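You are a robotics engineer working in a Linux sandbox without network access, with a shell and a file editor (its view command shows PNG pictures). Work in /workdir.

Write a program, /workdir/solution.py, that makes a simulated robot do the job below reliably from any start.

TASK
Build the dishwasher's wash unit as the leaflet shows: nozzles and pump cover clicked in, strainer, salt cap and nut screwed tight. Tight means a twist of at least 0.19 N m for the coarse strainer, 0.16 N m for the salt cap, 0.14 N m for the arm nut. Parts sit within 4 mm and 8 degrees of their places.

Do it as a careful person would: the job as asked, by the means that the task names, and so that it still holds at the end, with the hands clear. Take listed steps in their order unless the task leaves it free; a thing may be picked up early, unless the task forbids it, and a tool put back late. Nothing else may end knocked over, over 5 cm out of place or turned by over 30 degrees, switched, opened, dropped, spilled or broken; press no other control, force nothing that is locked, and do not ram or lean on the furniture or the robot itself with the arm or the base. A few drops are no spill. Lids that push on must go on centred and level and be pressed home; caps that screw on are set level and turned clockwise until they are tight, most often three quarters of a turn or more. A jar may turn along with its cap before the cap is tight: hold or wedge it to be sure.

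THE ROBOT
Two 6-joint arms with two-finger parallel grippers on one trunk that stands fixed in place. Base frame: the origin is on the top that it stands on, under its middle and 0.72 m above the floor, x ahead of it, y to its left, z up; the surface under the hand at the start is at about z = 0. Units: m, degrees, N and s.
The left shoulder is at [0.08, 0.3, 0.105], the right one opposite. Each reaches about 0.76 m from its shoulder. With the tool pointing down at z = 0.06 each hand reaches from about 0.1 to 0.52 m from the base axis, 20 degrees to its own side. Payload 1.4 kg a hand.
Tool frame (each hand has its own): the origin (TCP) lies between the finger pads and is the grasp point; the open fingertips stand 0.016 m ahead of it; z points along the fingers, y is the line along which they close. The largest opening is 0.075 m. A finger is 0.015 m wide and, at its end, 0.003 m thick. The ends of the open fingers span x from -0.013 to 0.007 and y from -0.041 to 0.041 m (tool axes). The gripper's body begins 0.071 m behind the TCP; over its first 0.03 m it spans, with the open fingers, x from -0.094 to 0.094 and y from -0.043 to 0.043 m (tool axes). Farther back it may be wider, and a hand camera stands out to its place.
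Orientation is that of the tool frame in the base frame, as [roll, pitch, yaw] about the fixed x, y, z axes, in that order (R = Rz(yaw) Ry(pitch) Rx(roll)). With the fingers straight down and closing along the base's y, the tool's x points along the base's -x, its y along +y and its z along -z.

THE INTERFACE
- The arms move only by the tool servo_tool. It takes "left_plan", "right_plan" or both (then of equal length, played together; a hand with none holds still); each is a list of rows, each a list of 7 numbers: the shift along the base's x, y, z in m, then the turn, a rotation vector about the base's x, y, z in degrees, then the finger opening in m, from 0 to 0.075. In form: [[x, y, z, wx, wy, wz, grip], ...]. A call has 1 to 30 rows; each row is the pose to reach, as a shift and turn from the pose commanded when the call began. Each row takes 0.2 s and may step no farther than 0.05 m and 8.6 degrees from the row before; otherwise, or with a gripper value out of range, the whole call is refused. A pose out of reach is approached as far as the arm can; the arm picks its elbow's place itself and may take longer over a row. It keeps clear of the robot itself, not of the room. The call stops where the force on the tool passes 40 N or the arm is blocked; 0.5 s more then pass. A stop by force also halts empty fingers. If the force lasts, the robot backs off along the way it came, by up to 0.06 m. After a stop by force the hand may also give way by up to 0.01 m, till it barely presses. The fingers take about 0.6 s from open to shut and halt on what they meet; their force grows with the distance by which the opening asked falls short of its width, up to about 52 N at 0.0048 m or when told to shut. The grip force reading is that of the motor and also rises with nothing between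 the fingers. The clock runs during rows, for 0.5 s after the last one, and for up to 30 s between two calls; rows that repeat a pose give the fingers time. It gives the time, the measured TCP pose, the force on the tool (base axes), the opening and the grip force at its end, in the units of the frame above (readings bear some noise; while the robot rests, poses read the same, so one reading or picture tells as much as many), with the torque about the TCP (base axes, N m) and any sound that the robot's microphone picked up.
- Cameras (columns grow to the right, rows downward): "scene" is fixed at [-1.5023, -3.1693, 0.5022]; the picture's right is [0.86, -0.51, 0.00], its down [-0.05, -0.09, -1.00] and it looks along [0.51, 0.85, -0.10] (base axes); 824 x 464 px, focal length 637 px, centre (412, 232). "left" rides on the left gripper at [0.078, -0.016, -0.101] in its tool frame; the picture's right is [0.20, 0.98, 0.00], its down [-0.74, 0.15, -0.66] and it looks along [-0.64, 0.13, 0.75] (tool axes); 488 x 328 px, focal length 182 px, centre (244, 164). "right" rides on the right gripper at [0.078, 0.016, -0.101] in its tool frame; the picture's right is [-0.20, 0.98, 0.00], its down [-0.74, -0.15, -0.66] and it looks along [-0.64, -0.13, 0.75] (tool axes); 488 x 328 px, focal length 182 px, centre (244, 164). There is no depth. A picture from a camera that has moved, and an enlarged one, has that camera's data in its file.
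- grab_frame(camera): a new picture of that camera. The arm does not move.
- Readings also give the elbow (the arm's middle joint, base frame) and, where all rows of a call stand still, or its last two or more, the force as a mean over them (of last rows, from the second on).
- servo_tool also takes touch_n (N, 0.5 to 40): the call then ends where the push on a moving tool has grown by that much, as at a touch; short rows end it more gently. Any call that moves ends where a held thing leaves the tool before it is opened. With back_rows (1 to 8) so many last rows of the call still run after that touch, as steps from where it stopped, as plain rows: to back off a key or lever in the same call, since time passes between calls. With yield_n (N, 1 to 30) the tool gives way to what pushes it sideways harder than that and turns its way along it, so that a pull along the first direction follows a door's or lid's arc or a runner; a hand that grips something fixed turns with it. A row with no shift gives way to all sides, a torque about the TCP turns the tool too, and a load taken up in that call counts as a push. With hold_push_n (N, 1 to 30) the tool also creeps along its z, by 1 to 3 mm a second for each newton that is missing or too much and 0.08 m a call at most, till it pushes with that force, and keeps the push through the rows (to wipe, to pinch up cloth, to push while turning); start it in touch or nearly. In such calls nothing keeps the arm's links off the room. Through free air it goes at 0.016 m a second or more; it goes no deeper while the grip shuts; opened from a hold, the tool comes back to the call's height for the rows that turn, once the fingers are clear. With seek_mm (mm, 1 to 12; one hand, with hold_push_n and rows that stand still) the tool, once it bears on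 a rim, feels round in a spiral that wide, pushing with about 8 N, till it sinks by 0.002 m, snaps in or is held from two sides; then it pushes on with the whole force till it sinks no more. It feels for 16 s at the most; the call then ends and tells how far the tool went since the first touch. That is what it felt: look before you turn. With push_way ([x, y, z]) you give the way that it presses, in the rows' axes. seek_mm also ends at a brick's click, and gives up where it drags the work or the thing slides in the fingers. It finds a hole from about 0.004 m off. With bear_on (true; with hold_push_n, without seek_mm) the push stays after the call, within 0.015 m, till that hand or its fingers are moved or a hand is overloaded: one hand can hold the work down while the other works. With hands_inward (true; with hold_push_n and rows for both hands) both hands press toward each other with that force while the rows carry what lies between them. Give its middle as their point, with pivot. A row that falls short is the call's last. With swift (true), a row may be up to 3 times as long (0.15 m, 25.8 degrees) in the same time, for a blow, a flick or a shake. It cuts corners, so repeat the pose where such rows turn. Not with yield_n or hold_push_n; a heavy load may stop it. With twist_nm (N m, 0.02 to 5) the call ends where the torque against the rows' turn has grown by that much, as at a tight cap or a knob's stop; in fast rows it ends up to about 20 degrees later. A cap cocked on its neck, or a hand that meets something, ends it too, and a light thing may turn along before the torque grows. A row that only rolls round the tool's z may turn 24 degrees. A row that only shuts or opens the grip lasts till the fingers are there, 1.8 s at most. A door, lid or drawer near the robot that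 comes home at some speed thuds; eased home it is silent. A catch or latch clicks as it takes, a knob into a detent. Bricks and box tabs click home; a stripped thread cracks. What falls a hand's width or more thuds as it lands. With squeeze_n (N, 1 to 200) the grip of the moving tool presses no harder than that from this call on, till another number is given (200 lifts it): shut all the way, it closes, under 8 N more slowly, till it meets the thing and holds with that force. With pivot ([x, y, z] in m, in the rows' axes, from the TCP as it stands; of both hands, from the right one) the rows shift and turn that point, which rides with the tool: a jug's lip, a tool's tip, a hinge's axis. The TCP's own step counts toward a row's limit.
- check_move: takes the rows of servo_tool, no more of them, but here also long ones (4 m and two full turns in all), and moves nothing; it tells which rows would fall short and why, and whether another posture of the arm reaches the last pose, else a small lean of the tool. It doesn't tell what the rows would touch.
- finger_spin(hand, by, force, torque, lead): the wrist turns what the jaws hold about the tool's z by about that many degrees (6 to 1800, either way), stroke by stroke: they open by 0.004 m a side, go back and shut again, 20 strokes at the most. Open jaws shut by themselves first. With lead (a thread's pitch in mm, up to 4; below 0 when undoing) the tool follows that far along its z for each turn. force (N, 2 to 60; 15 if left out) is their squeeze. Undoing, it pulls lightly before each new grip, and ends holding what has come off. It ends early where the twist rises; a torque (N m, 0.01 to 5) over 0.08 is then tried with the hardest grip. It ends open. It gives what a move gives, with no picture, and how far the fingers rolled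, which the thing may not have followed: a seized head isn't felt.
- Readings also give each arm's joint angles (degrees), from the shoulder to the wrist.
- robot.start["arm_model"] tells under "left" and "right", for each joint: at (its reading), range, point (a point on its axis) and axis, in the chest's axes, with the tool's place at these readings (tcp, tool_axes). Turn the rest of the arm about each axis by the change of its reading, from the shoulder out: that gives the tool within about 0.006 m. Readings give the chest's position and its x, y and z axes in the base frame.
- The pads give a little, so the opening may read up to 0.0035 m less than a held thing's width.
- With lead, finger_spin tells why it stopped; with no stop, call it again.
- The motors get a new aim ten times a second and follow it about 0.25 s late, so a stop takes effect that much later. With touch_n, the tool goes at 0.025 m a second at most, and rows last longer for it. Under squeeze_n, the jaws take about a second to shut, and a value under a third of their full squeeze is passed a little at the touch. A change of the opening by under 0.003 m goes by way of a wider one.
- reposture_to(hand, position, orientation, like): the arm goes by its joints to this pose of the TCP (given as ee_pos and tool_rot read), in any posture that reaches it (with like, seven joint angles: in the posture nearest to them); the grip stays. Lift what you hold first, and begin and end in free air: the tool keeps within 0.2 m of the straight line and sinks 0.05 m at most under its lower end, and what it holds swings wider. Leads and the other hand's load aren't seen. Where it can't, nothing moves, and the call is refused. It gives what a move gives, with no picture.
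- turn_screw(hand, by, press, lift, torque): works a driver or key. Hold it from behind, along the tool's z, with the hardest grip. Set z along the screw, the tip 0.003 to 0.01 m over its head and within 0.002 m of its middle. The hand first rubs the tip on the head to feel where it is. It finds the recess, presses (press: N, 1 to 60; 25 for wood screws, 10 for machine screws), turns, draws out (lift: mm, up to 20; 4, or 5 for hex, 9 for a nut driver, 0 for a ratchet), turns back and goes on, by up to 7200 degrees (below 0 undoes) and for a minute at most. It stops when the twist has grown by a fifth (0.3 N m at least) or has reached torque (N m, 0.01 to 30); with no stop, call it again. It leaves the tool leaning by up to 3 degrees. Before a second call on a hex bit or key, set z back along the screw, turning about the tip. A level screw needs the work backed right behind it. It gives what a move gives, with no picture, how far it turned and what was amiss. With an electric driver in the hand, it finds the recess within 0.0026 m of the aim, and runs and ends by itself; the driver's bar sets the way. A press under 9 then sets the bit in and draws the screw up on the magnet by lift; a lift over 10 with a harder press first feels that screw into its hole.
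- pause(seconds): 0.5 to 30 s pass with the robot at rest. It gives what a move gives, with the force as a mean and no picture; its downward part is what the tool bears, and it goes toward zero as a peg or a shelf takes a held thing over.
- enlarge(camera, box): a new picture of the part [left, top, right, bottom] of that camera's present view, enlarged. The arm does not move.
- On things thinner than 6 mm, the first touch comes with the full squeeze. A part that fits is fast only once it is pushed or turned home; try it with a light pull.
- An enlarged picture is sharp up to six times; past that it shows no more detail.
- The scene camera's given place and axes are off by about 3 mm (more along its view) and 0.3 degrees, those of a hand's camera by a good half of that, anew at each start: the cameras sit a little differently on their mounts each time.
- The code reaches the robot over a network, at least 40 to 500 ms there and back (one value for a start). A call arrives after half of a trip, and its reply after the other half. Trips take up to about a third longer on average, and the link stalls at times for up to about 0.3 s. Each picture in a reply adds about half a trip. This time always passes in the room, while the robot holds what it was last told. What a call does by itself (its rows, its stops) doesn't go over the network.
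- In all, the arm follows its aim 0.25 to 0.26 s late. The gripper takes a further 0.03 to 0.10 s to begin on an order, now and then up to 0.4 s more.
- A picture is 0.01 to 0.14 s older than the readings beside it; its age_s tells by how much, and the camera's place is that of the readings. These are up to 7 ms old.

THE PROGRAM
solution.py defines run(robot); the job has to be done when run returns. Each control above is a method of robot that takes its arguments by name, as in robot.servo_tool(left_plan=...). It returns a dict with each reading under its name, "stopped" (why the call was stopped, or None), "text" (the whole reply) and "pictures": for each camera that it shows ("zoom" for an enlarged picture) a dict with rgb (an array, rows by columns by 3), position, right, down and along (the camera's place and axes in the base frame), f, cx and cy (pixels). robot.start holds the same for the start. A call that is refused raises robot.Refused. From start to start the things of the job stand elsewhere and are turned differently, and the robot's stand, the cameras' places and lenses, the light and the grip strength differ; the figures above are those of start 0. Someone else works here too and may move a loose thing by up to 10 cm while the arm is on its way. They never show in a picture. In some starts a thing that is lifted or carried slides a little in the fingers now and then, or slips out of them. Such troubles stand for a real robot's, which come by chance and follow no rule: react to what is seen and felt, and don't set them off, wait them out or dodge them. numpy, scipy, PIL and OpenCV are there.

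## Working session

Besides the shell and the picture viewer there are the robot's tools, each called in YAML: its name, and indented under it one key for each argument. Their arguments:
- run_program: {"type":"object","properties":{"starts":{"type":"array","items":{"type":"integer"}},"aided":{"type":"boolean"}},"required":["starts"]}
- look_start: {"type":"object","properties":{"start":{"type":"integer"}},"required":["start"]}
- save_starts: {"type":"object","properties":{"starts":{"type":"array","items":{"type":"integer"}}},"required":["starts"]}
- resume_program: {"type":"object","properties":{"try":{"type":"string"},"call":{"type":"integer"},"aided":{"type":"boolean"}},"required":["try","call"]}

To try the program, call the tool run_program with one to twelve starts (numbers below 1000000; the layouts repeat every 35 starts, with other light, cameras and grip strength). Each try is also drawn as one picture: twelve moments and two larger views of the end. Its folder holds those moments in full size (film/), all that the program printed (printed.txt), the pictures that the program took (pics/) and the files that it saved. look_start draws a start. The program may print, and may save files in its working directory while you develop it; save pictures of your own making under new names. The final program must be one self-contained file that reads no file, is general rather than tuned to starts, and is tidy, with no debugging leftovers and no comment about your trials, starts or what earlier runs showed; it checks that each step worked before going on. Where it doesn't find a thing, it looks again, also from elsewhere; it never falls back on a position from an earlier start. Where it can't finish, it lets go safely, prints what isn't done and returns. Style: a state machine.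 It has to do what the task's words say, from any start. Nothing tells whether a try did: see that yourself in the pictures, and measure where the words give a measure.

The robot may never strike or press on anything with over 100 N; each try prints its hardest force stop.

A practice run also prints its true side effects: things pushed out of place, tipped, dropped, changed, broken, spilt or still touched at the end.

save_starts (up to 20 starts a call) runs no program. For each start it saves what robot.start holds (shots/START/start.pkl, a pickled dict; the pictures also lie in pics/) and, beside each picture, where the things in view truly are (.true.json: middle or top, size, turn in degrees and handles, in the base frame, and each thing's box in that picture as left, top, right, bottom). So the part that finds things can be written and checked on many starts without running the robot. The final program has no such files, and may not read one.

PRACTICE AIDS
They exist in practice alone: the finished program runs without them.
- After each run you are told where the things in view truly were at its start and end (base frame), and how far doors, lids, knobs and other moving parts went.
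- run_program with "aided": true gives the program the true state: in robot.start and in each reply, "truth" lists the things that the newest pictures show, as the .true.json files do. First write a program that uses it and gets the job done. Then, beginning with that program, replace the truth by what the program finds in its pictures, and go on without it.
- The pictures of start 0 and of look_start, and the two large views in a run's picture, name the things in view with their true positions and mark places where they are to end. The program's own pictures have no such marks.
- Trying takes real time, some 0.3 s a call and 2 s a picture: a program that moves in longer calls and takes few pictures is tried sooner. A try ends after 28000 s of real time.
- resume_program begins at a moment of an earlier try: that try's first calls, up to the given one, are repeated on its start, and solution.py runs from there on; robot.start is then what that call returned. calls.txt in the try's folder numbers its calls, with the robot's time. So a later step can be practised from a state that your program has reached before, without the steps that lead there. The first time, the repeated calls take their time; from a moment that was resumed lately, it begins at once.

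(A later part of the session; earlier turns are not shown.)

```bash
cd /workdir; cat src/h_bench.py src/d_vision.py
```

```text
# ---------------------------------------------------------------- the workbench

LOW, HIGH = (170, 175), (245, 245)  # radius and height of the hand for a view; the first view is its parking place
VIEWS = {'left': [(-12, *HIGH), (-12, *LOW), (30, *LOW), (80, *LOW), (70, 200, 245), (25, *HIGH)],
         'right': [(-30, *HIGH), (-65, *LOW), (-15, *LOW), (30, *LOW), (80, *LOW), (15, *HIGH)]}
PLATE_VIEWS = [(360, 50, 0), (300, 70, 0), (310, 65, 35), (310, 65, -35)]
BOARDS = [(SUMP_BOARD, SUMP_BOARD_BLOCKS, (SLEEVE, IMPELLER, CHECK_VALVE, SALT_CAP, STRAINER, COVER, PILLAR)),
          (NOZZLE_BOARD, NOZZLE_BOARD_BLOCKS, (RING, WASHER, NUT, SPRAY, DRIVE))]
ROBOT_FEET = [(0, 0, 0, 0, 56, 0, 85)] + [(x, y, *row) for x, y, _ in BASE.values()
                                          for row in ((38, 102, 0, 0, 10), (0, 0, 40, 0, 120))]
UNSEEN_TABLE = [(400, 0, 300, 800, 0, 0, 125)]
SURE, LIKELY = .55, .33


class Bench:
    """The two hands, what stands on the table and what is built, and the looking that tells it."""

    def __init__(self, robot):
        self.link, self.calibration = Link(robot), Calibration()
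        self.hands = [Hand(name, self.link, self.calibration) for name in HANDS]
        self.loose, self.built, self.arm_yaw = [], [], 0.
        self.boards, self.backdrop, self.patch = np.zeros((0, 8)), np.zeros((0, 8)), None

    def seat(self, kind, hole=0):
        spun = pose(R=rot(2, self.arm_yaw if kind is WASH_ARM or kind in HOLES else 0))
        return self.calibration.plate() @ spun @ pose([*(kind.seat or (hole, 0)), kind.home])

    def fitted(self):
        return [Part(kind, self.seat(kind, hole)) for kind, hole in self.built]

    def free_holes(self, kind):
        return [hole for hole in HOLES.get(kind, [0]) if (kind, hole) not in self.built]

    def missing(self, kind):
        known = [built for built, _ in self.built] + [part.kind for part in self.loose]
        return LEAFLET.count(kind) - known.count(kind)

    def floor(self, point):
        """The height of what a part at this point would lie on."""
        flats = np.vstack([self.boards, blocks(self.calibration.plate(), PLATE_BLOCKS[:1])])
        return flats[sideways(point, flats) < 0, 7].max(initial=0)

    def obstacles(self, without=()):
        """All that stands on the table, but for the parts or the built kinds named."""
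        parts = [part for part in self.loose if part not in without]
        parts += [part for part in self.fitted() if part.kind not in without]
        return np.vstack([blocks(np.eye(4), ROBOT_BLOCKS), blocks(self.calibration.plate(), PLATE_BLOCKS),
                          self.boards, self.backdrop, *[part.blocks() for part in parts]])

    def room(self, hand, *without):
        if self.patch is None:
            return Room(self.calibration, blocks(np.eye(4), ROBOT_BLOCKS + UNSEEN_TABLE), box(2e3, 2e3))
        other, = [other for other in self.hands if other is not hand]
        parked = self.parking(other)
        body = [blocks(pose(place(parked, point)), [(0, 0, 0, 0, radius, -rise, rise)])
                for point, radius, rise in (((0, 0, -10), 45, 28), ((0, 0, -120), 100, 70))]
        obstacles = np.vstack([self.obstacles((hand.load, *without)), *body])
        return Room(self.calibration, obstacles, self.patch, hand.setbacks)

    def widen_patch(self):
        rows = np.vstack([blocks(np.eye(4), ROBOT_BLOCKS), blocks(self.calibration.plate(), PLATE_BLOCKS), self.boards,
                          *[part.blocks() for part in self.loose]])
        corners = [row[:2] + box(*(row[3:5] + row[5])) @ rot(2, -row[2])[:2, :2] for row in rows]
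        self.patch = np.vstack(corners + ([] if self.patch is None else [self.patch]))

    def parking(self, hand):
        return hand.lookout(*VIEWS[hand.name][0])

    def park(self, hand):
        if norm((self.parking(hand) - hand.tool)[:3, 3]) > 25:
            hand.travel(self.parking(hand), self.room(hand), None if hand.load else FULL_OPENING)

    def make_way(self, hand):
        for other in self.hands:
            if other is not hand:
                self.park(other)

    def first_allowed(self, hand, choices, opening):
        """The index of the first list of poses that the robot would let a hand take."""
        self.make_way(hand)
        return next((k for k, poses in enumerate(choices) if hand.allowed(poses, opening)), 0)

    def go(self, hand, goal, opening=None):
        """Takes a hand to a pose, with the other one parked."""
        self.make_way(hand)
        moved = twist_of(inv(hand.tool) @ goal)
        if norm(moved[:3]) > 3 or norm(moved[3:]) > 1 or opening not in (None, hand.jaws):
            hand.travel(goal, self.room(hand), opening)

    def view_from(self, hand, goal):
        self.go(hand, goal, None if hand.load else FULL_OPENING)
        picture = hand.snap()
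        picture.aim = goal
        if hand.load:
            picture.cover(pieces(hand.load.kind.shapes, picture.tool @ hand.held))
        return picture

    def cover_known(self, picture):
        solids = [solid for part in self.fitted() + self.loose for solid in part.pieces()]
        picture.cover(solids + pieces(PLATE, self.calibration.plate()) + prisms(blocks(np.eye(4), ROBOT_FEET)))

    def cover_nearer(self, picture, part):
        """Masks the known things that may stand before a part."""
        eye, middle = picture.pose[:3, 3], part.middle
        solids = [solid for other in self.fitted() + self.loose if other is not part for solid in other.pieces()]
        picture.cover([solid for solid in solids + pieces(PLATE, self.calibration.plate())
                       if solid[:, 2].max() > middle[2] and norm(solid.mean(0) - eye) < norm(middle - eye)])

    # -- the plate

    def find_plate(self, hands):
        """Looks for the plate as if its place were unknown."""
        for view in (30, *LOW), (25, *HIGH), (80, *LOW), (55, 200, 245):
            for hand in hands:
                picture = self.view_from(hand, hand.lookout(*view))
                T, found = find_plate(picture)
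                log('plate', hand.name, view, found, T[:3, 3], bearing(T[:, 0]))  #dbg
                if found > (.5 if self.built else .62):
                    self.calibration.put_plate(T, (40, 40, 10))
                    self.calibration.saw_plate(hand.name, picture.q, inv(picture.pose) @ T)
                    return
        raise Trouble('the sump plate is not to be found')

    def sight_plate(self, picture):
        """Refines the calibration by a whole picture of the plate; whether the plate was there."""
        covariance = self.calibration.spread(picture.hand, picture.q) + spread((1, 1, 1, .2, .2, .2))
        T, _ = fit([picture], PLATE, self.calibration.plate(), covariance)
        T, found = fit([picture], PLATE, T, spread((3, 3, 3, 1, 1, 1)))
        log('sight', picture.hand, found, twist_of(inv(self.calibration.plate()) @ T))  #dbg
        if found > .6:
            self.calibration.saw_plate(picture.hand, picture.q, inv(picture.pose) @ T)
        return found > .6

    def calibrate(self, hand):
        """Views the plate from several sides; the pictures that showed it."""
        middle, shown = self.calibration.plate()[:3, 3] + UP * DECK, []
        for view in PLATE_VIEWS:
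            goal = hand.watching(middle, *view)
            if goal is not None:
                picture = self.view_from(hand, goal)
                if not shown:
                    T, found = find_plate(picture)
                    if found > .62:
                        self.calibration.saw_plate(hand.name, picture.q, inv(picture.pose) @ T)
                        shown.append(picture)
                elif self.sight_plate(picture):
                    shown.append(picture)
        return shown

    # -- loose parts

    def inspect(self, hand, point, kinds, depth):
        """Enlarges a spot; the part of these kinds that it most likely shows."""
        zoom = hand.snap(point, 1.3 * max(kind.size for kind in kinds) + 25)
        self.cover_known(zoom)
        floor = self.floor(point) if self.patch is not None else 6
        finds = [identify(zoom, kind, point, floor, depth) for kind in kinds]
        zoom.asked = [(part.kind.name, point, part.pose, part.trust) for part in finds]  #dbg
        return max(finds, key=lambda part: part.trust)

    def best_views(self, pictures, point):
        """The pictures that show a point, the nearest and clearest first."""
        def remoteness(picture):
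            Q = place(inv(picture.pose), point + np.array([(*corner, 0) for corner in box(20, 20)]))
            return norm(Q).mean() * (3 - 2 * picture.shows(Q).mean()) / unit(picture.pose[:3, 3] - point)[2] ** .3
        return sorted(pictures, key=remoteness)

    def vacant(self, part):
        """Whether a part could be there, with the leaflet and the other parts where they are."""
        return (sideways(part.middle, self.backdrop) > 0).all() and not any(map(part.overlaps, self.loose))

    def visits(self, pictures, kind, doubtful):
        """The likeliest places for the missing parts of a kind, each with a picture not yet used for it."""
        options = []
        for point, votes in candidates(pictures, kind):
            guess = Part(kind, pose(point - kind.middle))
            trusts = [part.trust for asked, part in doubtful if asked.kind is kind and asked.overlaps(guess)]
            if self.vacant(guess):
                picture = self.best_views(pictures, point)[len(trusts) % len(pictures)]
                options.append((votes * np.prod([min(1.5 * trust, .7) for trust in trusts]), picture, guess))
        return [option[1:] for option in sorted(options, key=lambda option: -option[0])[:self.missing(kind)]]

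    def gather(self, pictures, kinds, depth=4, rounds=6):
        """Inspects the likeliest places in the pictures till no part of the kinds is missing."""
        doubtful = []
        for _ in range(rounds):
            for picture in pictures if any(map(self.missing, kinds)) else ():
                self.cover_known(picture)
            visits = [visit for kind in filter(self.missing, kinds) for visit in self.visits(pictures, kind, doubtful)]
            for picture, guess in sorted(visits, key=lambda visit: -pictures.index(visit[0])):
                if self.missing(guess.kind) and self.vacant(guess):
                    hand = self.hands[HANDS.index(picture.hand)]
                    self.go(hand, picture.aim, FULL_OPENING)
                    hand.wood = picture.wood
                    alike = next((group for group in LOOKALIKES if guess.kind in group), [guess.kind])
                    part = self.inspect(hand, guess.middle, list(filter(self.missing, alike)), depth)
                    log('inspect', guess.kind.name, guess.middle, part.kind.name, part.trust, part.middle, angle(part.pose[:3, 2], UP))  #dbg
                    if part.trust > SURE and self.vacant(part):
                        self.loose.append(part)
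                    else:
                        doubtful.append((guess, part))
        for _, part in sorted(doubtful, key=lambda entry: -entry[1].trust):
            if part.trust > LIKELY and self.missing(part.kind) and self.vacant(part):
                self.loose.append(part)

    def ground(self, part):
        """Slides a part along its line of sight till it lies on what is under it."""
        axis = part.pose[:3, 2]
        downhill = unit(axis * axis[2] - UP) * part.kind.radius * (norm(axis[:2]) > .15)
        for _ in range(2):
            sight = part.middle - part.eye
            gap = part.middle[2] - part.kind.rise(axis) - self.floor(part.middle + downhill)
            part.pose = pose(-sight * gap / sight[2]) @ part.pose

    def look_round(self):
        return [self.view_from(hand, hand.lookout(*view))
                for hand in self.hands[::-1] for view in VIEWS[hand.name][::-1]]

    def survey(self, pictures):
        """Finds all the loose parts anew; the first time also the wash arm's rest, the leaflet and the boards."""
        self.loose = [hand.load for hand in self.hands if hand.load]
        for picture in pictures:
            picture.relocate()
            self.cover_known(picture)
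        if self.missing(WASH_ARM):
            T, found = find_wash_arm(pictures)
            log('arm', found, T[:3, 3], bearing(T[:, 0]))  #dbg
            if found > .6:
                self.loose.append(Part(WASH_ARM, T, found))
            if found > .6 and not len(self.backdrop):
                self.boards = np.vstack([self.boards, blocks(pose(T[:3, 3] * [1, 1, 0], T[:3, :3]), ARM_REST_BLOCKS)])
                self.backdrop = blocks(find_leaflet(pictures, T), LEAFLET_BLOCKS)
                log('leaflet', self.backdrop[0, :3] - [*T[:2, 3], 0])  #dbg
        self.gather(pictures, SMALL_KINDS, 10)
        for shapes, rows, kinds in BOARDS if self.patch is None else ():
            near = [part.middle for part in self.loose if part.kind in kinds]
            T, found = find_board(pictures, shapes, np.median(near, 0)) if near else (None, 0)
            log('board', found, T[:3, 3], bearing(T[:, 0]))  #dbg
            if found > .4:
                self.boards = np.vstack([self.boards, blocks(pose(T[:3, 3] * [1, 1, 0], T[:3, :3]), rows)])
        for part in self.loose:
            if part.kind is not WASH_ARM:
                self.ground(part)
        self.widen_patch()

    def search_near(self, hand, point, kind):
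        """Looks for a part of this kind round the place where it was last."""
        pictures, known = [], list(self.loose)
        for view in (300, 75, 0), (300, 70, 50), (300, 70, -50), (340, 55, 0):
            goal = hand.watching(point * [1, 1, 0], *view)
            if goal is not None and self.missing(kind):
                pictures.append(self.view_from(hand, goal))
                if kind is WASH_ARM:
                    self.cover_known(pictures[-1])
                    T, found = find_wash_arm(pictures)
                    self.loose += [Part(kind, T, found)] * int(found > .6)
                elif len(pictures) > 1:
                    self.gather(pictures, [kind], rounds=2)
        for part in self.loose:
            if part not in known and kind is not WASH_ARM:
                self.ground(part)
        self.widen_patch()

    # -- close looks

    def recheck(self, hand, part):
        """A loose part as it looks from the hand over it."""
        kind = part.kind
        zoom = hand.snap(part.middle, 200 if kind is WASH_ARM else 1.3 * kind.size + 25)
        self.cover_nearer(zoom, part)
        if kind is WASH_ARM:
            return Part(kind, *fit([hand.snap(), zoom], kind.shapes, part.pose, spread((5, 4, 2, 1.5, 1, 1.5))))
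        seen = appraise(zoom, kind, part.pose, (3, 3, 2.5, 4, 4, .1))
        if seen.trust < SURE or kind in HOLES:
            anew = identify(zoom, kind, part.middle, self.floor(part.middle))
            seen = anew if anew.trust > seen.trust + .03 else seen
        if angle(seen.pose[:3, 2], UP) < 5:
            upright = about(seen.middle, swing(seen.pose[:3, 2], UP)) @ seen.pose
            seen = appraise(zoom, kind, upright, (2, 2, 1.5, .3, .3, .1), coarse=False)
        return seen

    def look_at_load(self, hand):
        """Measures how a part lies in the fingers, where it may have slid."""
        kind = hand.load.kind
        pictures = [hand.snap(place(hand.carried, kind.middle), 200 if kind is WASH_ARM else 1.3 * kind.size + 14)]
        pictures += [hand.snap()] if kind is WASH_ARM else []
        guess, pinch = pictures[0].tool @ hand.held, place(inv(hand.held), TIP + kind.depth * FINGER_WAY)
        fits = [fit(pictures, kind.shapes, guess, spread(sigmas, pinch))
                for sigmas in ((1.2, .8, 1.2, 1.2, 1.5, .5), (4, 1, 4, 2, 9, .5))]
        T, found = fits[int(fits[1][1] > fits[0][1] + .05)]
        log('held', fits[0][1], fits[1][1], twist_of(pose(-pinch) @ inv(guess) @ T @ pose(pinch)))  #dbg
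        hand.held = inv(pictures[0].tool) @ T
        return found

    def sight_arm(self, pictures):
        """The fitted wash arm's pose in whole or enlarged pictures, however it has spun, and the trust in it."""
        T, covariance = self.seat(WASH_ARM), spread((2, 2, 2, .6, .6, 3))
        fits = [fit(pictures, WASH_ARM.shapes, T, covariance)]
        if fits[0][1] < .55:
            fits += [fit(pictures, WASH_ARM.shapes, guess, covariance) for guess in spun(T, np.arange(-88, 89, 8))]
        T, found = max(fits, key=lambda entry: entry[1] * len(pictures[0].edges(WASH_ARM.shapes, entry[0])[0]) ** .15)
        if found > .45:
            self.arm_yaw += wrap(bearing(T[:, 0]) - bearing(self.seat(WASH_ARM)[:, 0]))
        return T, found

    def sight_seat(self, hand, part, hole):
        """The pose of a part's seat as it looks from the hand over it."""
        kind = part.kind
        over = UP * (kind.mouth - kind.home)
        pictures = [hand.snap(), hand.snap(place(self.seat(kind, hole), over), 90)]
        hiding = [other for other in self.fitted() if kind.seat or other.kind is not WASH_ARM]
        hiding.append(Part(kind, hand.carried) if hand.load else part)
        for picture in pictures:
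            picture.cover([solid for other in hiding for solid in other.pieces()])
        if kind.seat:
            covariance = self.calibration.spread(hand.name, pictures[0].q) + spread((2, 2, 1.5, .3, .3, .4))
            T, found = fit(pictures, PLATE, self.calibration.plate(), covariance)
            log('plate', found, twist_of(inv(self.calibration.plate()) @ T))  #dbg
            seen = inv(pictures[0].pose) @ T
            if found > .6:
                self.calibration.saw_plate(hand.name, pictures[0].q, seen, 2)
            for picture in pictures:
                picture.relocate()
            shapes, known, T = PLATE, self.calibration.plate(), pictures[0].pose @ seen
        else:
            T, _ = self.sight_arm(pictures)
            shapes, known = WASH_ARM.shapes, self.seat(WASH_ARM)
        seat = self.seat(kind, hole)
        mouth = place(inv(known) @ seat, over)
        T, found = fit(pictures, shapes, T, spread((2, 2, 2, .4, .4, .5), mouth), False, (6, 4, 3, 2, 2))
        offset = place(T, mouth) - place(known, mouth)
        log('seat', found, offset, 'yaw %.1f' % self.arm_yaw)  #dbg
        if found < .4 or norm(offset) > 12:
            raise Astray(f'the seat of the {kind.name} is not where it was')
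        return pose(offset) @ seat

    def sight_seated(self, hand, part, hole, rise=0.):
        """A part's seat, and the part as it is seen on it: at the rise expected, or else clearly somewhere higher."""
        kind, seat = part.kind, self.sight_seat(hand, part, hole)
        zoom = hand.snap(place(seat, kind.middle + rise * UP), 200 if kind is WASH_ARM else 1.3 * kind.size + 25)
        local = seat @ inv(self.seat(kind, hole))
        zoom.screens = [(shape, local @ self.calibration.plate()) for shape in PLATE[2:]]
        zoom.screens += [(shape, local @ other.pose) for other in self.fitted() for shape in other.kind.shapes[:1]]
        guess = pose(seat[:3, 3], rot(2, bearing(part.pose[:, 0])))
        T, found = fit([zoom], kind.shapes, pose(rise * UP) @ guess, spread((.7, .7, 2, 1.5, 1.5, 2), kind.middle))
        if found < .55:
            covariance = spread((1, 1, 3, 5, 5, 2), kind.middle)
            higher = [fit([zoom], kind.shapes, pose(z * UP) @ guess, covariance)
                      for z in np.arange(5, min(kind.mouth - kind.home + 6, 45), 5)]
            T, found = max([(T, found)] + [(T, found - .12) for T, found in higher], key=lambda entry: entry[1])
        return seat, Part(kind, T, found, zoom.pose[:3, 3])


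# ---------------------------------------------------------------- fitting shapes to pictures

FRAME, FOCAL = np.array([488, 328]), 182.


def hand_pieces(opening):
    """Convex pieces of the hand that its own camera sees."""
    knee = [(9.5, 0, -15), (9.5, 6.5, -15), (-30, 0, -15), (-30, 6.5, -15)]
    finger = [np.array([(7.5, 0, 16), (7.5, 2.2, 16), (-2.5, 0, 16), (-2.5, 2.2, 16)] + knee),
              np.array(knee + [(11, 24, -55), (11, 24, -71), (10, 4.5, -71), (-62, 3, -71), (-62, 24, -71)])]
    body = np.array([(x, y, z) for x in (-60, 9) for y in (-50, 50) for z in (-64, -95)])
    return [(piece + [0, opening / 2, 0]) * [1, side, 1] for side in (1, -1) for piece in finger] + [body]


class Picture:
    """A hand camera's picture, with the pixels that neither the hand nor other known things cover."""

    def __init__(self, data, hand, opening, calibration):
        self.rgb, self.f, self.centre = data['rgb'], data['f'], np.array([data['cx'], data['cy']]) - .5
        self.hand, self.calibration = hand, calibration
        axes = Rotation.from_matrix(np.c_[data['right'], data['down'], data['along']]).as_matrix()
        self.q = solve(pose(1e3 * np.array(data['position']) - BASE[hand], axes) @ inv(MOUNT[hand]))
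        self.smooth = cv2.GaussianBlur(self.rgb.astype(np.float32), (0, 0), .6)
        self.free, self.directions = np.ones(self.rgb.shape[:2], bool), None
        self.screens = []  # shapes, each with its pose, that may hide edges
        self.relocate()
        self.cover([place(self.tool, piece) for piece in hand_pieces(opening)], 1 + 2.5 * self.f / FOCAL)

    def relocate(self):
        self.tool = self.calibration.tool(self.hand, self.q)
        self.pose = self.tool @ self.calibration.mount(self.hand)

    def project(self, Q):
        return self.centre + self.f * Q[..., :2] / np.maximum(Q[..., 2:], 1)

    def pixel(self, points):
        return self.project(place(inv(self.pose), points))

    def ray(self, pixels):
        flat = (np.asarray(pixels, float) - self.centre) / self.f
        return unit(np.concatenate([flat, np.ones_like(flat[..., :1])], -1)) @ self.pose[:3, :3].T

    def at_height(self, pixels, z):
        ray = self.ray(pixels)
        return self.pose[:3, 3] + ray * (z - self.pose[2, 3]) / np.minimum(ray[..., 2:], -1e-3)

    def silhouette(self, pieces, canvas=None, corner=0, scale=1):
        """The pixels that convex pieces fill; on a canvas of its own, from a corner on and scaled."""
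        mask, view = np.zeros(canvas or self.free.shape, np.uint8), inv(self.pose)
        for points in pieces:
            Q = place(view, points)
            if Q[:, 2].max() > 10:
                corners = np.round(((self.project(Q) - corner) * scale).clip(-2e4, 2e4) * 16).astype(np.int32)
                cv2.fillConvexPoly(mask, cv2.convexHull(corners), 1, 8, 4)
        return mask

    def cover(self, pieces, margin=3):
        self.free = self.free & (cv2.distanceTransform(1 - self.silhouette(pieces), cv2.DIST_L2, 3) > margin)
        self.directions = None

    def shows(self, Q, border=3):
        u = self.project(Q)
        shown = (Q[:, 2] > 20) & (u > border).all(1) & (u < np.array(self.free.shape[::-1]) - border - 1).all(1)
        shown[shown] = self.free[u[shown, 1].astype(int), u[shown, 0].astype(int)]
        return shown

    def field(self, blur):
        """Edge directions as doubled angles, blurred."""
        if self.directions is None:
            gx, gy = cv2.Sobel(self.smooth, -1, 1, 0) / 8, cv2.Sobel(self.smooth, -1, 0, 1) / 8
            xx, xy, yy = (gx * gx).sum(2), (gx * gy).sum(2), (gy * gy).sum(2)
            self.directions = np.dstack([xx - yy, 2 * xy]) * np.float32(self.free / (xx + yy + 60))[..., None]
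        return cv2.GaussianBlur(self.directions, (0, 0), blur)

    def edges(self, shapes, T):
        """A thing's edge points in view: in its frame, in the camera's, and their normals in the picture."""
        view = inv(self.pose) @ T
        eye = inv(view)[:3, 3]
        points, tangents = (np.vstack(a) for a in zip(*(shape.edges(eye) for shape in shapes)))
        shown = self.shows(place(view, points))
        for shape in shapes:
            shown[shown] = ~shape.hides(points[shown], eye)
        for shape, at in self.screens:
            shown[shown] = ~shape.hides(place(inv(at) @ T, points[shown]), place(inv(at) @ T, eye))
        Q, t = place(view, points[shown]), tangents[shown] @ view[:3, :3].T
        along = unit(t[:, :2] * Q[:, 2:] - Q[:, :2] * t[:, 2:])
        return points[shown], Q, np.c_[-along[:, 1], along[:, 0]]

    def match(self, Q, normals, reach):
        """Offset to the likeliest edge along each normal, and the trust in it."""
        steps = np.arange(-reach - 2, reach + 3)
        line = self.project(Q)[:, None] + steps[:, None] * normals[:, None]
        across = (normals[:, ::-1] * [1, -1])[:, None]
        colours = sum(cv2.remap(self.smooth, (line + k * across).astype(np.float32), None, cv2.INTER_CUBIC,
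                                borderMode=cv2.BORDER_REPLICATE) for k in (-1, 0, 1)) / 3
        slope = norm(colours[:, 2:] - colours[:, :-2]) / 2
        mid, steps = slope[:, 1:-1], steps[2:-2]
        peaks = (mid >= slope[:, :-2]) & (mid >= slope[:, 2:])
        score = peaks * mid / (mid + 4) * np.exp(-(steps / reach) ** 2)
        i, j = np.arange(len(Q)), score.argmax(1)
        a, b, c = slope[i, j], slope[i, j + 1], slope[i, j + 2]
        offsets = (steps[j] + .5 * (a - c) / np.minimum(a - 2 * b + c, -1e-6)).clip(-reach, reach)
        return offsets, np.where(score[i, j] > 0, b * b / (b * b + 25), 0)


def pieces(shapes, T):
    return [place(T, solid) for shape in shapes for solid in shape.solids()]


def spread(sigmas, centre=(0, 0, 0)):
    """Covariance of a twist, from its spreads about a centre."""
    A = np.eye(6)
    A[:3, 3:] = np.cross(centre, np.eye(3)).T * RAD
    return A @ np.diag(np.square(sigmas)) @ A.T


def search(picture, shapes, T, covariance, draws=900):
    """Coarse pose: draws poses round T and narrows in on those whose edges lie on the picture's."""
    points, Q, normals = picture.edges(shapes, T)
    if len(points) < 12:
        return T
    rng = np.random.default_rng(0)
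    keep = rng.permutation(len(points))[:200]
    points, (nx, ny) = np.float32(np.c_[points[keep], np.ones(len(keep))].T), normals[keep].T
    doubled = np.float32(np.c_[nx * nx - ny * ny, 2 * nx * ny]).ravel() / len(keep)
    lens = np.c_[picture.f * np.eye(3, 2), [*picture.centre, 1]] @ (inv(picture.pose) @ T)[:3]
    root = np.linalg.cholesky(covariance + 1e-9 * np.eye(6))

    def pixels(z):
        x, y, depth = np.float32(lens @ twist(z @ root.T)).swapaxes(0, 1).copy() @ points
        return x / depth.clip(1), y / depth.clip(1)

    z = rng.normal(size=(3 * draws, 6))
    scatter = np.std(pixels(z[:50]), axis=1).mean()
    for blur in np.geomspace(np.clip(scatter / 4, 1.5, 8), 1.2, 5).round(1):
        score = cv2.remap(picture.field(blur), *pixels(z), cv2.INTER_LINEAR).reshape(len(z), -1) @ doubled
        best = z[np.argsort(.003 * (z * z).sum(1) - score)[:40]]
        z = best[rng.integers(0, 40, draws)]
        z = z + .6 * rng.multivariate_normal(np.zeros(6), np.cov(best.T) + 1e-4 * np.eye(6), draws)
        z[0] = best[0]
    return T @ twist(best[0] @ root.T)


def fit(pictures, shapes, guess, covariance, coarse=True, reaches=(5, 4, 3, 2, 2)):
    """The pose that lays a thing's edges on the pictures', and the share of its edges that are found."""
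    T = search(pictures[0], shapes, guess, covariance) if coarse else guess
    stiffness = np.linalg.inv(covariance + 1e-8 * np.eye(6))
    for reach in reaches:
        rows = []
        for picture in pictures:
            points, Q, normals = picture.edges(shapes, T)
            if len(points):
                g = np.c_[normals, -(normals * Q[:, :2]).sum(1) / Q[:, 2]] * picture.f / Q[:, 2:]
                g = g @ picture.pose[:3, :3].T @ T[:3, :3]
                rows.append((np.c_[g, np.cross(points, g) * RAD], *picture.match(Q, normals, reach)))
        if sum(len(row[1]) for row in rows) < 12:
            return T, 0.
        J, offsets, trust = (np.concatenate(a) for a in zip(*rows))
        moved, step = twist_of(inv(guess) @ T), np.zeros(6)
        for _ in range(4):
            w = trust / (1 + ((offsets - J @ step) / (.3 * reach)) ** 2)
            step = np.linalg.solve(J.T @ (J * w[:, None]) + stiffness, J.T @ (w * offsets) - stiffness @ moved)
        T = T @ twist(step)
    for picture in pictures: picture.__dict__.setdefault('drawn', []).append(picture.project(picture.edges(shapes, T)[1]))  #dbg
    return T, (trust * (abs(offsets - J @ step) < 1)).mean()
```

```bash
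cd /workdir; cat src/g_find.py dev/hook.py dev/mx.sh dev/lg dev/off.py dev/v.py; ls runs | tail -12
```

```text
# ---------------------------------------------------------------- finding things

CELL, FAR = 4., 560.
MAP = np.stack(np.meshgrid(np.arange(-60, 720, CELL), np.arange(-820, 820, CELL), [0.], indexing='ij'), -1)[:, :, 0]
USUAL_WOOD = np.array([.35, -.43, 4.8])
COLOURS = {  # by redness, blueness and brightness against the table's wood
    'blue': lambda r, b, v: (b > .58) & (r > -.9),
    'green': lambda r, b, v: (r < -.42) & (b < .15),
    'red': lambda r, b, v: (r > .33) & (b > -.13),
    'orange': lambda r, b, v: (r > .2) & (b < -.13),
    'yellow': lambda r, b, v: (r + b < -.27) & (b < -.1) & (abs(r + .14) < .26),
    'grey': lambda r, b, v: (b - r > .27) & (b < .58) & (r > -.5),
    'black': lambda r, b, v: COLOURS['grey'](r, b, v) & (v < -.1) | (v < -1.05) & (abs(r) < .3) & (abs(b - .2) < .35),
    'jet': lambda r, b, v: COLOURS['black'](r, b, v) & (v < -.35),
    'white': lambda r, b, v: COLOURS['grey'](r, b, v) & (v > -.15),
    'mesh': lambda r, b, v: COLOURS['grey'](r, b, v) & (v < .3) | (b - r > .13) & (abs(b) < .4) & (abs(v + .7) < .5),
}
LOOKALIKES = [(IMPELLER, WASHER), (SLEEVE, STRAINER, PILLAR, NUT), (COVER, RING), (CHECK_VALVE, DRIVE)]
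AXES = np.array([rot(2, around) @ rot(1, tilt) @ UP for tilt in np.arange(0, 181, 22.5)
                 for around in np.linspace(0, 360, max(1, round(16 * np.sin(tilt * RAD))), endpoint=False)])
NOZZLE_BOARD = [Slab(box(95, 125), 0, 8, levels=[8]), Slab(box(80, 42, 0, -65), 8, 20, levels=[20], skin=1.5),
                *[Slab(box(75, 3, 0, y), 8, 16, levels=[16]) for y in (11, 29)],
                *[bore(x, y, 4.5, 21, 12, 8) for x in (-60, -20, 20, 60) for y in (-40, -90)]]
SUMP_BOARD = [Slab(box(105, 125), 0, 8, levels=[8]), Slab(box(16, 16, 72, -88), 8, 24, levels=[24], step=3.)]


def in_reach(points):
    return (points[..., 0] > -40) & (np.minimum(*(norm((points - base)[..., :2]) for base in BASE.values())) < 660)


def shades(picture):
    return cv2.transform(np.log(picture.smooth + 8), np.array([[1, -1, 0], [0, -1, 1], [1 / 3] * 3]))


def wood_shade(picture, otherwise=USUAL_WOOD):
    """The shade of the table in a whole picture."""
    pixels = np.argwhere(picture.free[::3, ::3]) * 3
    values = shades(picture)[tuple(pixels[in_reach(picture.at_height(pixels[:, ::-1], 0))].T)]
    warm = values[values[:, 0] - values[:, 1] > .45]
    return np.median(warm, 0) if len(warm) > 1000 else otherwise


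def coloured(picture, colour):
    return COLOURS[colour](*cv2.split(shades(picture) - np.float32(picture.wood))) & picture.free


def from_above(picture, image, z):
    """An image of a picture's, laid on the map at a height; zero where the map is not seen."""
    Q = place(inv(picture.pose), MAP + z * UP)
    u = np.where(Q[..., 2:] > 20, picture.project(Q), -9).astype(np.float32)
    return cv2.remap((image * picture.free).astype(np.float32), u, None, cv2.INTER_LINEAR)


def best_place(layers, stencils, region):
    """Slides and turns stencils over layers of the map; the pose in a region where they agree most."""
    options = []
    for yaw in np.arange(0, 180, 3):
        score = region * sum(cv2.filter2D(layer, -1, stencil, borderType=cv2.BORDER_CONSTANT)
                             for layer, stencil in zip(layers, stencils(yaw)))
        options.append((score.max(), pose(MAP.reshape(-1, 3)[score.argmax()], rot(2, yaw))))
    return max(options, key=lambda option: option[0])[1]


def on_stencil(corners, yaw):
    return np.round((np.array(corners) @ rot(2, yaw)[:2, :2].T / CELL + 55)[:, ::-1] * 16).astype(np.int32)


def grey_patch(pictures, corners, z):
    """Where a flat grey thing of this outline best stands out from the wood."""
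    def stencils(yaw):
        inside = cv2.fillPoly(np.zeros((111, 111), np.float32), [on_stencil(corners, yaw)], 1, 8, 4)
        rim = cv2.dilate(inside, np.ones((11, 11))) - inside
        return [inside / inside.sum() - rim / rim.sum()]
    grey = sum(from_above(picture, 2. * coloured(picture, 'grey') - 1, z) for picture in pictures)
    return best_place([np.clip(grey, -1, 1)], stencils, in_reach(MAP))


def either_way(pictures, shapes, T, sigmas):
    """Fits a thing at T and half a turn from it; the better of the two."""
    pictures = sorted(pictures, key=lambda picture: -len(picture.edges(shapes, T)[0]))[:3]
    fits = []
    for half_turn in 0, 180:
        found, _ = fit(pictures, shapes, T @ pose(R=rot(2, half_turn)), spread(sigmas))
        fits.append(fit(pictures, shapes, found, spread(np.multiply(sigmas, .4))))
    return max(fits, key=lambda found: found[1])


def find_plate(picture):
    """The sump plate in one picture, however far off the camera's pose is."""
    return either_way([picture], PLATE, grey_patch([picture], rounded(135, 88, 25), DECK), (7, 7, 12, 3, 3, 3))


def find_wash_arm(pictures):
    T = pose(12 * UP) @ grey_patch(pictures, ARM_OUTLINE, 22)
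    return either_way(pictures, WASH_ARM.shapes, T, (8, 6, 6, 3, 1.5, 2))


def find_leaflet(pictures, wash_arm):
    """The middle of the foot of the leaflet, which leans back behind the wash arm."""
    leaning, page = pose(R=rot(1, -70)), [Slab(box(140, 210, 140), -1, 0, levels=[0], step=12.)]
    guess = pose(wash_arm[:3, 3] * [1, 1, 0] + [75, 0, 0])
    pictures = sorted(pictures, key=lambda picture: -len(picture.edges(page, guess @ leaning)[0]))[:4]
    fits = [fit(pictures[k:] + pictures[:k], page, guess @ leaning, spread((5, 35, 14, 2.5, 1, 1))) for k in range(4)]
    T, found = max(fits, key=lambda entry: entry[1])
    foot = T[:3, 3] - T[:3, 0] * T[2, 3] / T[2, 0]
    return pose(foot, rot(2, bearing(T[:, 1]) - 90)) if found > .5 else guess


def find_board(pictures, shapes, near):
    """A wooden board on the wooden table, by its edges on the map."""
    corners = shapes[0].corners[::2, :2]

    def stencils(yaw):
        layers = np.zeros((2, 111, 111), np.float32)
        points = on_stencil(corners, yaw)
        for k in range(4):
            for layer, wave in zip(layers, (np.cos, np.sin)):
                cv2.line(layer, points[k], points[k - 1], float(wave(2 * (yaw + 90 * k) * RAD)), 1, 8, 4)
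        return layers

    layers, views = 0, .5
    for picture in pictures:
        seen = cv2.erode(from_above(picture, ~coloured(picture, 'grey'), 6), np.ones((5, 5))) > .99
        brightness = from_above(picture, shades(picture)[..., 2], 6)
        gy, gx = cv2.Sobel(brightness, -1, 1, 0), cv2.Sobel(brightness, -1, 0, 1)
        layers = layers + np.array([gx * gx - gy * gy, 2 * gx * gy]) * seen / (gx * gx + gy * gy + .1)
        views = views + seen
    layers = [cv2.GaussianBlur(np.float32(layer / views), (0, 0), 1) for layer in layers]
    T = best_place(layers, stencils, norm(MAP - near) < 220)
    T, found = either_way(pictures, shapes, T, (4, 4, 1.5, .4, .4, 1.5))
    fixed, ways = spread((.5, .5, .5, .05, .05, .2)), T @ pose(R=rot(2, np.array([0, 180])))
    return max(ways, key=lambda way: fit(pictures, shapes[1:], way, fixed, False, (2, 2))[1]), found


def filled(picture, kind, distance):
    """The pixels of a kind's colour, with small gaps and all holes closed."""
    gap = int(np.clip((4 if kind is SLEEVE else 1.5) * picture.f / distance, 1, 31))
    mask = cv2.morphologyEx(coloured(picture, kind.colour).astype(np.uint8), cv2.MORPH_CLOSE, np.ones((gap, gap)))
    outlines, _ = cv2.findContours(mask, cv2.RETR_LIST, cv2.CHAIN_APPROX_SIMPLE)
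    for outline in outlines:
        if cv2.contourArea(outline) < (2.5 * kind.size * picture.f / distance) ** 2:
            cv2.drawContours(mask, [outline], 0, 1, -1)
    return mask


def sightings(picture, kind):
    """Places where a whole picture shows a patch of a kind's colour and about its size."""
    _, _, stats, middles = cv2.connectedComponentsWithStats(filled(picture, kind, 330))
    points = picture.at_height(middles[1:], kind.height / 2 + (14 if kind in (RING, WASHER) else 4))
    Q = place(inv(picture.pose), points)
    areas = stats[1:, 4] * Q[:, 2] ** 3 / picture.f ** 2 / norm(Q)
    share = areas / (kind.radius * (1.3 * kind.height + 2 * kind.radius))
    keep = in_reach(points) & (share > .15) & (share < 3.5) & (stats[1:, 4] > 5) & (norm(Q) < FAR)
    return points[keep], np.exp(-np.log(share[keep]) ** 2)


def candidates(pictures, kind):
    """Places where several pictures agree on a sighting, the best first, each with its share of the votes."""
    seen = [sightings(picture, kind) for picture in pictures]
    points = np.vstack([spots for spots, _ in seen])
    votes, voters = np.zeros(len(points)), np.full(len(points), 1.)
    for picture, (spots, weights) in zip(pictures, seen):
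        eye = picture.pose[:3, 3]
        distance = norm(points - eye)
        weight = picture.shows(place(inv(picture.pose), points)) * (distance < FAR) * 300 / distance
        miss = norm(np.cross((points - eye)[:, None], unit(spots - eye))) / (8 + .12 * kind.size)
        votes += weight * (weights * np.exp(-miss ** 2 / 2)).max(1, initial=0)
        voters += weight
    chosen = []
    for k in np.argsort(-votes / voters):
        if votes[k] / voters[k] > .08 and all(norm(points[k] - point) > kind.size * .8 for point, _ in chosen):
            chosen.append((points[k], votes[k] / voters[k]))
    return chosen


def likeness(picture, kind, T, mask):
    """How well a part at T would explain the pixels of its colour, from 0 to 1."""
    height, width = mask.shape
    whole = picture.silhouette(pieces(kind.shapes, T), (height + 300, width + 300), -150)
    inside = whole[150:-150, 150:-150]
    around = cv2.distanceTransform(1 - inside, cv2.DIST_L2, 3) < .2 * np.sqrt(whole.sum())
    seen, mask = (inside > 0) & picture.free, mask > 0
    return (seen & mask).sum() / max((seen | around & mask).sum(), .7 * whole.sum(), 1)


def usual(kind, T):
    """How readily a part would rest this way: upright, tipped on an edge, on its side or on its head."""
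    tilt, slender = angle(T[:3, 2], UP), kind.height > 2.6 * kind.radius
    if tilt < 33:
        return 1 if tilt < 8 else .75 if slender else .95
    if slender:
        return .93 if 65 < tilt < 115 or tilt > 170 else .75
    return .55 if kind.height < kind.radius else .75


def identify(picture, kind, point, floor, depth=3):
    """The part near a point in an enlarged picture, however it lies."""
    distance = norm(point - picture.pose[:3, 3])
    mask = filled(picture, kind, distance)

    def resting(axis, pixel):
        middle = picture.at_height(pixel, floor + kind.rise(axis))
        return pose(middle, swing(UP, axis)) @ pose(-kind.middle)

    centre, solids, guesses = picture.pixel(point), pieces(kind.shapes, np.eye(4)), []
    spans = picture.pixel(point + kind.size * picture.pose[:3, :2].T) - centre
    scale = 24 / norm(spans).max()
    shift = np.c_[scale * np.eye(2), 40 - scale * centre]
    small = cv2.warpAffine(cv2.blur(np.float32(picture.free * (2. * mask - 1)), (3, 3)), shift, (81, 81))
    astray = np.float32(.1 * ((np.indices((39, 39)) - 19.) ** 2).sum(0) * (kind.size / 24 / 25) ** 2)
    for axis in AXES[AXES[:, 2] > -.1] if kind.two_ended else AXES:
        T = resting(axis, centre)
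        inside = np.float32(picture.silhouette([place(T, s) for s in solids], (43, 43), centre - 21 / scale, scale))
        rim = .5 * (cv2.dilate(inside, np.ones((5, 5))) - inside)
        scores = cv2.matchTemplate(small, (inside - rim) / max(inside.sum() + rim.sum(), 1), cv2.TM_CCORR)
        _, score, _, best = cv2.minMaxLoc(scores - astray)
        guesses.append((score + .5 * usual(kind, T) + .1 * (axis[2] > .99), axis, centre + (np.array(best) - 19) / scale))
    guesses.sort(key=lambda guess: -guess[0])
    tried, options = [], [Part(kind, pose(point), 0.)]
    for score, axis, pixel in guesses:
        if len(tried) < 5 and score > max(.7, guesses[0][0] - .22) and all(angle(axis, a) > 30 for a in tried):
            tried.append(axis)
            part = appraise(picture, kind, resting(axis, pixel), (2, 2, 2, 8, 8, .1), depth, mask)
            options.append(appraise(picture, kind, part.pose, (2, 2, 2, 4, 4, .1), depth / 2, mask, coarse=False))
    return max(options, key=lambda part: part.trust * len(picture.edges(kind.shapes, part.pose)[0]) ** .15)


def appraise(picture, kind, guess, sigmas, depth=0, mask=None, coarse=True):
    """Fits a part near a guess, `depth` more freely along the line of sight; trust goes by edges and colour."""
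    eye = picture.pose[:3, 3]
    sight = place(inv(guess), eye) - kind.middle
    slide = np.r_[depth * unit(sight), 0, 0, 0]
    T, found = fit([picture], kind.shapes, guess, spread(sigmas, kind.middle) + np.outer(slide, slide), coarse)
    mask = filled(picture, kind, norm(sight)) if mask is None else mask
    if kind.two_ended and T[2, 2] < 0:
        T = T @ about(kind.middle, rot(0, 180))
    return Part(kind, T, found * np.sqrt(likeness(picture, kind, T, mask)) * usual(kind, T), eye)
import pickle,time as _time,sys as _sys,os as _os,glob as _glob,traceback as _tb
np.set_printoptions(precision=2,suppress=True,linewidth=220)
_L=[None];_F=[None];_EV=[]
def log(*a):
    l=_L[0]
    if _F[0] is None: _F[0]=open('log.txt','w',buffering=1)
    t=' '.join(['%d|%.0f'%(l.calls,l.readings['time_s']) if l else '',*[str(np.round(x,1)) if isinstance(x,np.ndarray) else '%.2f'%x if isinstance(x,(float,np.floating)) else str(x) for x in a]])
    _F[0].write(t+'\n')
    if a[0] in('TROUBLE','BACK OFF','plate moved'): _EV.append(t[:130])
def watch(link,name,args,r):
    _L[0]=link;link.calls+=1
    for t in r.get('truth') or []: link.truth.setdefault(t['name'],[]);link.truth[t['name']]=[u for u in link.truth[t['name']] if u['call']==link.calls or ('nozzle' in t['name'] and 'board' not in t['name'] and np.linalg.norm(np.subtract(u['centre'],t['centre']))>.01)]+[dict(t,call=link.calls)]
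    ex=[l for l in r['text'].split('\n') if 'of its own' not in l and not l.startswith(('left_','right_','chest','time_s','left joints allow','right joints allow','taken','head','stops so far','stopped in'))]
    if (ex or r['stopped']) and name!='check_move': log(' #',name,r['stopped'] or '',' / '.join(ex)[:300])
def truth(job,part):
    c=job.bench.link.truth.get(part.kind.name)
    if not c: return ''
    t=min(c,key=lambda t:norm(np.array(t['centre'])*1000-part.middle)+100*(t['call']<job.bench.link.calls))
    return 'TRUE %s y%d t%d%s'%((np.array(t['centre'])*1000).round(),t['yaw'],t['tilt'],'' if t['call']==job.bench.link.calls else ' old')
def pack(p):
    d={k:v for k,v in p.__dict__.items() if k not in('smooth','directions','calibration','rgb','free','screens') and not k.startswith('_')}
    d['drawn']=[u.astype(np.float32) for u in d.get('drawn',[])[-3:]]
    d['png']=cv2.imencode('.jpg',p.rgb,[cv2.IMWRITE_JPEG_QUALITY,97,cv2.IMWRITE_JPEG_SAMPLING_FACTOR,cv2.IMWRITE_JPEG_SAMPLING_FACTOR_444])[1];d['free']=np.packbits(p.free);d['shape']=p.free.shape;return d
def keep(link,p):
    p.call=link.calls;link.pictures.append(p)
    for i,q in enumerate(link.pictures[:-4]):
        if not isinstance(q,dict) and _sys.getrefcount(q)<=5: link.pictures[i]=pack(q)
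def save(link): pickle.dump([p if isinstance(p,dict) else pack(p) for p in link.pictures],open('pics.pkl','wb'))
_KN={k.name:k for k in LEAFLET}
def snapshot(j):
    b=j.bench;t=j.task;ix=lambda p:b.loose.index(p) if p in b.loose else None
    return dict(x=b.calibration.x.copy(),P=b.calibration.P.copy(),calls=b.link.calls,clicks=b.link.clicks,time=b.link.readings['time_s'],loose=[(p.kind.name,p.pose.copy(),p.trust,p.eye) for p in b.loose],built=[(k.name,h) for k,h in b.built],
      bench={k:getattr(b,k) for k in('arm_yaw','boards','backdrop','patch')},hands=[dict(jaws=H.jaws,held=H.held,wood=H.wood,strain=H.strain,setbacks=list(H.setbacks),load=ix(H.load)) for H in b.hands],hand=b.hands.index(j.hand),
      task=t and (t.cost,ix(t.part),b.hands.index(t.hand),t.grip,t.hole,t.rest),job={k:(v.copy() if isinstance(v,np.ndarray) else v) for k,v in j.__dict__.items() if k not in('bench','planner','hand','task','trouble','pictures')})
def restore(j,d):
    b=j.bench;b.calibration.x,b.calibration.P,b.link.calls,b.link.clicks=d['x'],d['P'],d['calls'],d['clicks'];b.__dict__.update(d['bench']);j.__dict__.update(d['job'])
    b.loose=[Part(_KN[n],*r) for n,*r in d['loose']];b.built=[(_KN[n],h) for n,h in d['built']];j.hand=b.hands[d['hand']]
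    for H,h in zip(b.hands,d['hands']): H.__dict__.update(h);H.load=None if h['load'] is None else b.loose[h['load']]
    t=d['task'];j.task=t and Plan(t[0],None if t[1] is None else b.loose[t[1]],b.hands[t[2]],*t[3:])
_S=[];_J=[None]
def entered(j,state):
    _J[0]=j;_L[0]=j.bench.link;log('==',state.name);_S.append((state.name,snapshot(j)))
    if state.name in('NEXT','RECOVER'): pickle.dump(_S,open('states.pkl','wb'))
    if state.name=='NEXT' and not j.bench.built and len(_S)<6 and j.bench.link.calls<200: report(j.bench)
    if state.name=='NEXT' and len(j.bench.built)>=STOP_AFTER: raise SystemExit
def resumed(j,state):
    _J[0]=j;_L[0]=j.bench.link
    if j.bench.link.readings['time_s']<1: return state
    run,call,name=(open('/workdir/resume.txt').read().split()+[None])[:3]
    S=[s for s in pickle.load(open(_glob.glob('/workdir/runs/%s*/states.pkl'%run)[0],'rb')) if s[1]['calls']==int(call) and name in(None,s[0])]
    restore(j,S[0][1]);return State[S[0][0]]
_run=run
def run(robot):
    try: _run(robot)
    except SystemExit: pass
    except Exception: print(_tb.format_exc()[-900:]);log(_tb.format_exc())
    finally:
        j=_J[0];save(j.bench.link);pickle.dump(_S,open('states.pkl','wb'))
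        print('built',len(j.bench.built),'calls',j.bench.link.calls,'cpu %.0f'%_time.process_time());print('\n'.join(_EV[:8]))
#!/bin/bash
# dev build; optional arg: stop after so many parts
cd /workdir; (cat src/[a-z]_*.py dev/hook.py dev/laytxt.py dev/s1.py; echo "STOP_AFTER=${1:-99}") > solution.py; python -c "exec(open('solution.py').read())"
#!/bin/bash
# lg RUN from to [exclude-regex]
awk -F'|' -v a=$2 -v b=$3 '$1+0>=a && $1+0<=b' /workdir/runs/$1*/log.txt | grep -v -E "${4:-inspect|settle|==|^[0-9|]* sight }" | cut -c1-${W:-170}
# offline helpers: exec(open('dev/off.py').read())
import glob,pickle,sys
for _f in sorted(glob.glob('/workdir/src/[a-z]_*.py')): exec(compile(open(_f).read(),_f,'exec'))
np.set_printoptions(precision=2,suppress=True,linewidth=220)
def log(*a): print(*[np.round(x,1) if isinstance(x,np.ndarray) else '%.2f'%x if isinstance(x,(float,np.floating)) else x for x in a])
sys.path.insert(0,'/workdir/dev')
from mos import mosaic
def revive(d):
    p=Picture.__new__(Picture);p.__dict__.update({k:v for k,v in d.items() if k not in('png','free','shape','drawn')})
    p.rgb=cv2.imdecode(d['png'],1);p.free=np.unpackbits(d['free'])[:d['shape'][0]*d['shape'][1]].reshape(d['shape']).astype(bool)
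    p.smooth=cv2.GaussianBlur(p.rgb.astype(np.float32),(0,0),.6);p.directions=None;p.__dict__.setdefault("screens",[]);return p
_C={}
def pic(run,call):
    if run not in _C: _C[run]=pickle.load(open(sorted(glob.glob(f'/workdir/runs/{run}*'))[0]+'/pics.pkl','rb'))
    return revive([d for d in _C[run] if d['call']==call][0])
def drawn(p):
    im=p.rgb.copy()
    for U,col in zip(p.__dict__.get('drawn',[])[::-1][:3],((0,255,0),(255,0,255),(0,255,255))):
        for u in U: cv2.circle(im,(int(u[0]*16),int(u[1]*16)),10,col,-1,cv2.LINE_AA,4)
    return im
def sheet(ps,cols=3,name='a',scale=1,labels=None): mosaic([drawn(p) if hasattr(p,'rgb') else p for p in ps],cols,f'/workdir/pics/{name}.png',scale=scale,labels=labels)
LAYS=pickle.load(open('/workdir/dev/layouts.pkl','rb'))
exec(open('/workdir/dev/laytxt.py').read())
def old(n,cal):
    L=pickle.load(open(glob.glob(f'/workdir/runs/0[01][901]_start{n}')[0]+'/log.pkl','rb'))
    ps=[Picture(list(r['pictures'].values())[0],list(r['pictures'])[0],75,cal) for k,r in L if k=='pic']
    for p in ps: p.wood=wood_shade(p)
    return ps
KN={k.name:k for k in LEAFLET}
def oldcal(n):
    cal=Calibration();cal.x,cal.P=pickle.load(open('/workdir/dev/oldcal%d.pkl'%(n%2),'rb'))[n];return cal
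# usage: v.py RUN out cols idx [scale]  (idx over pictures; prefix c for call numbers range a:b)
import sys,glob,pickle,cv2,numpy as np;sys.path.insert(0,'/workdir/dev')
from mos import mosaic
P=pickle.load(open(glob.glob(f'/workdir/runs/{sys.argv[1]}*')[0]+'/pics.pkl','rb'));a=sys.argv[4]
if a[0]=='c': C=set(eval('list(np.r_[%s])'%a[1:]));idx=[i for i,p in enumerate(P) if p['call'] in C]
else: idx=eval('list(np.r_[%s])'%a.replace('N',str(len(P))))
ims=[]
for i in idx:
    im=cv2.imdecode(P[i]['png'],1)
    if 'raw' not in sys.argv:
      for U,col in zip(P[i].get('drawn',[])[::-1][:3],((0,255,0),(255,0,255),(0,255,255))):
        for u in U: cv2.circle(im,(int(u[0]*16),int(u[1]*16)),10,col,-1,cv2.LINE_AA,4)
    ims.append(im)
print(len(P),len(ims));mosaic(ims,int(sys.argv[3]),'/workdir/pics/'+sys.argv[2]+'.png',scale=float(sys.argv[5]) if len(sys.argv)>5 else 1,labels=['%d c%d'%(i,P[i]['call']) for i in idx])
032_start1
032_start16
032_start2
033_start1
033_start14
033_start32
034_start11
034_start5
035_start11
035_start13
035_start30
035_start5
```

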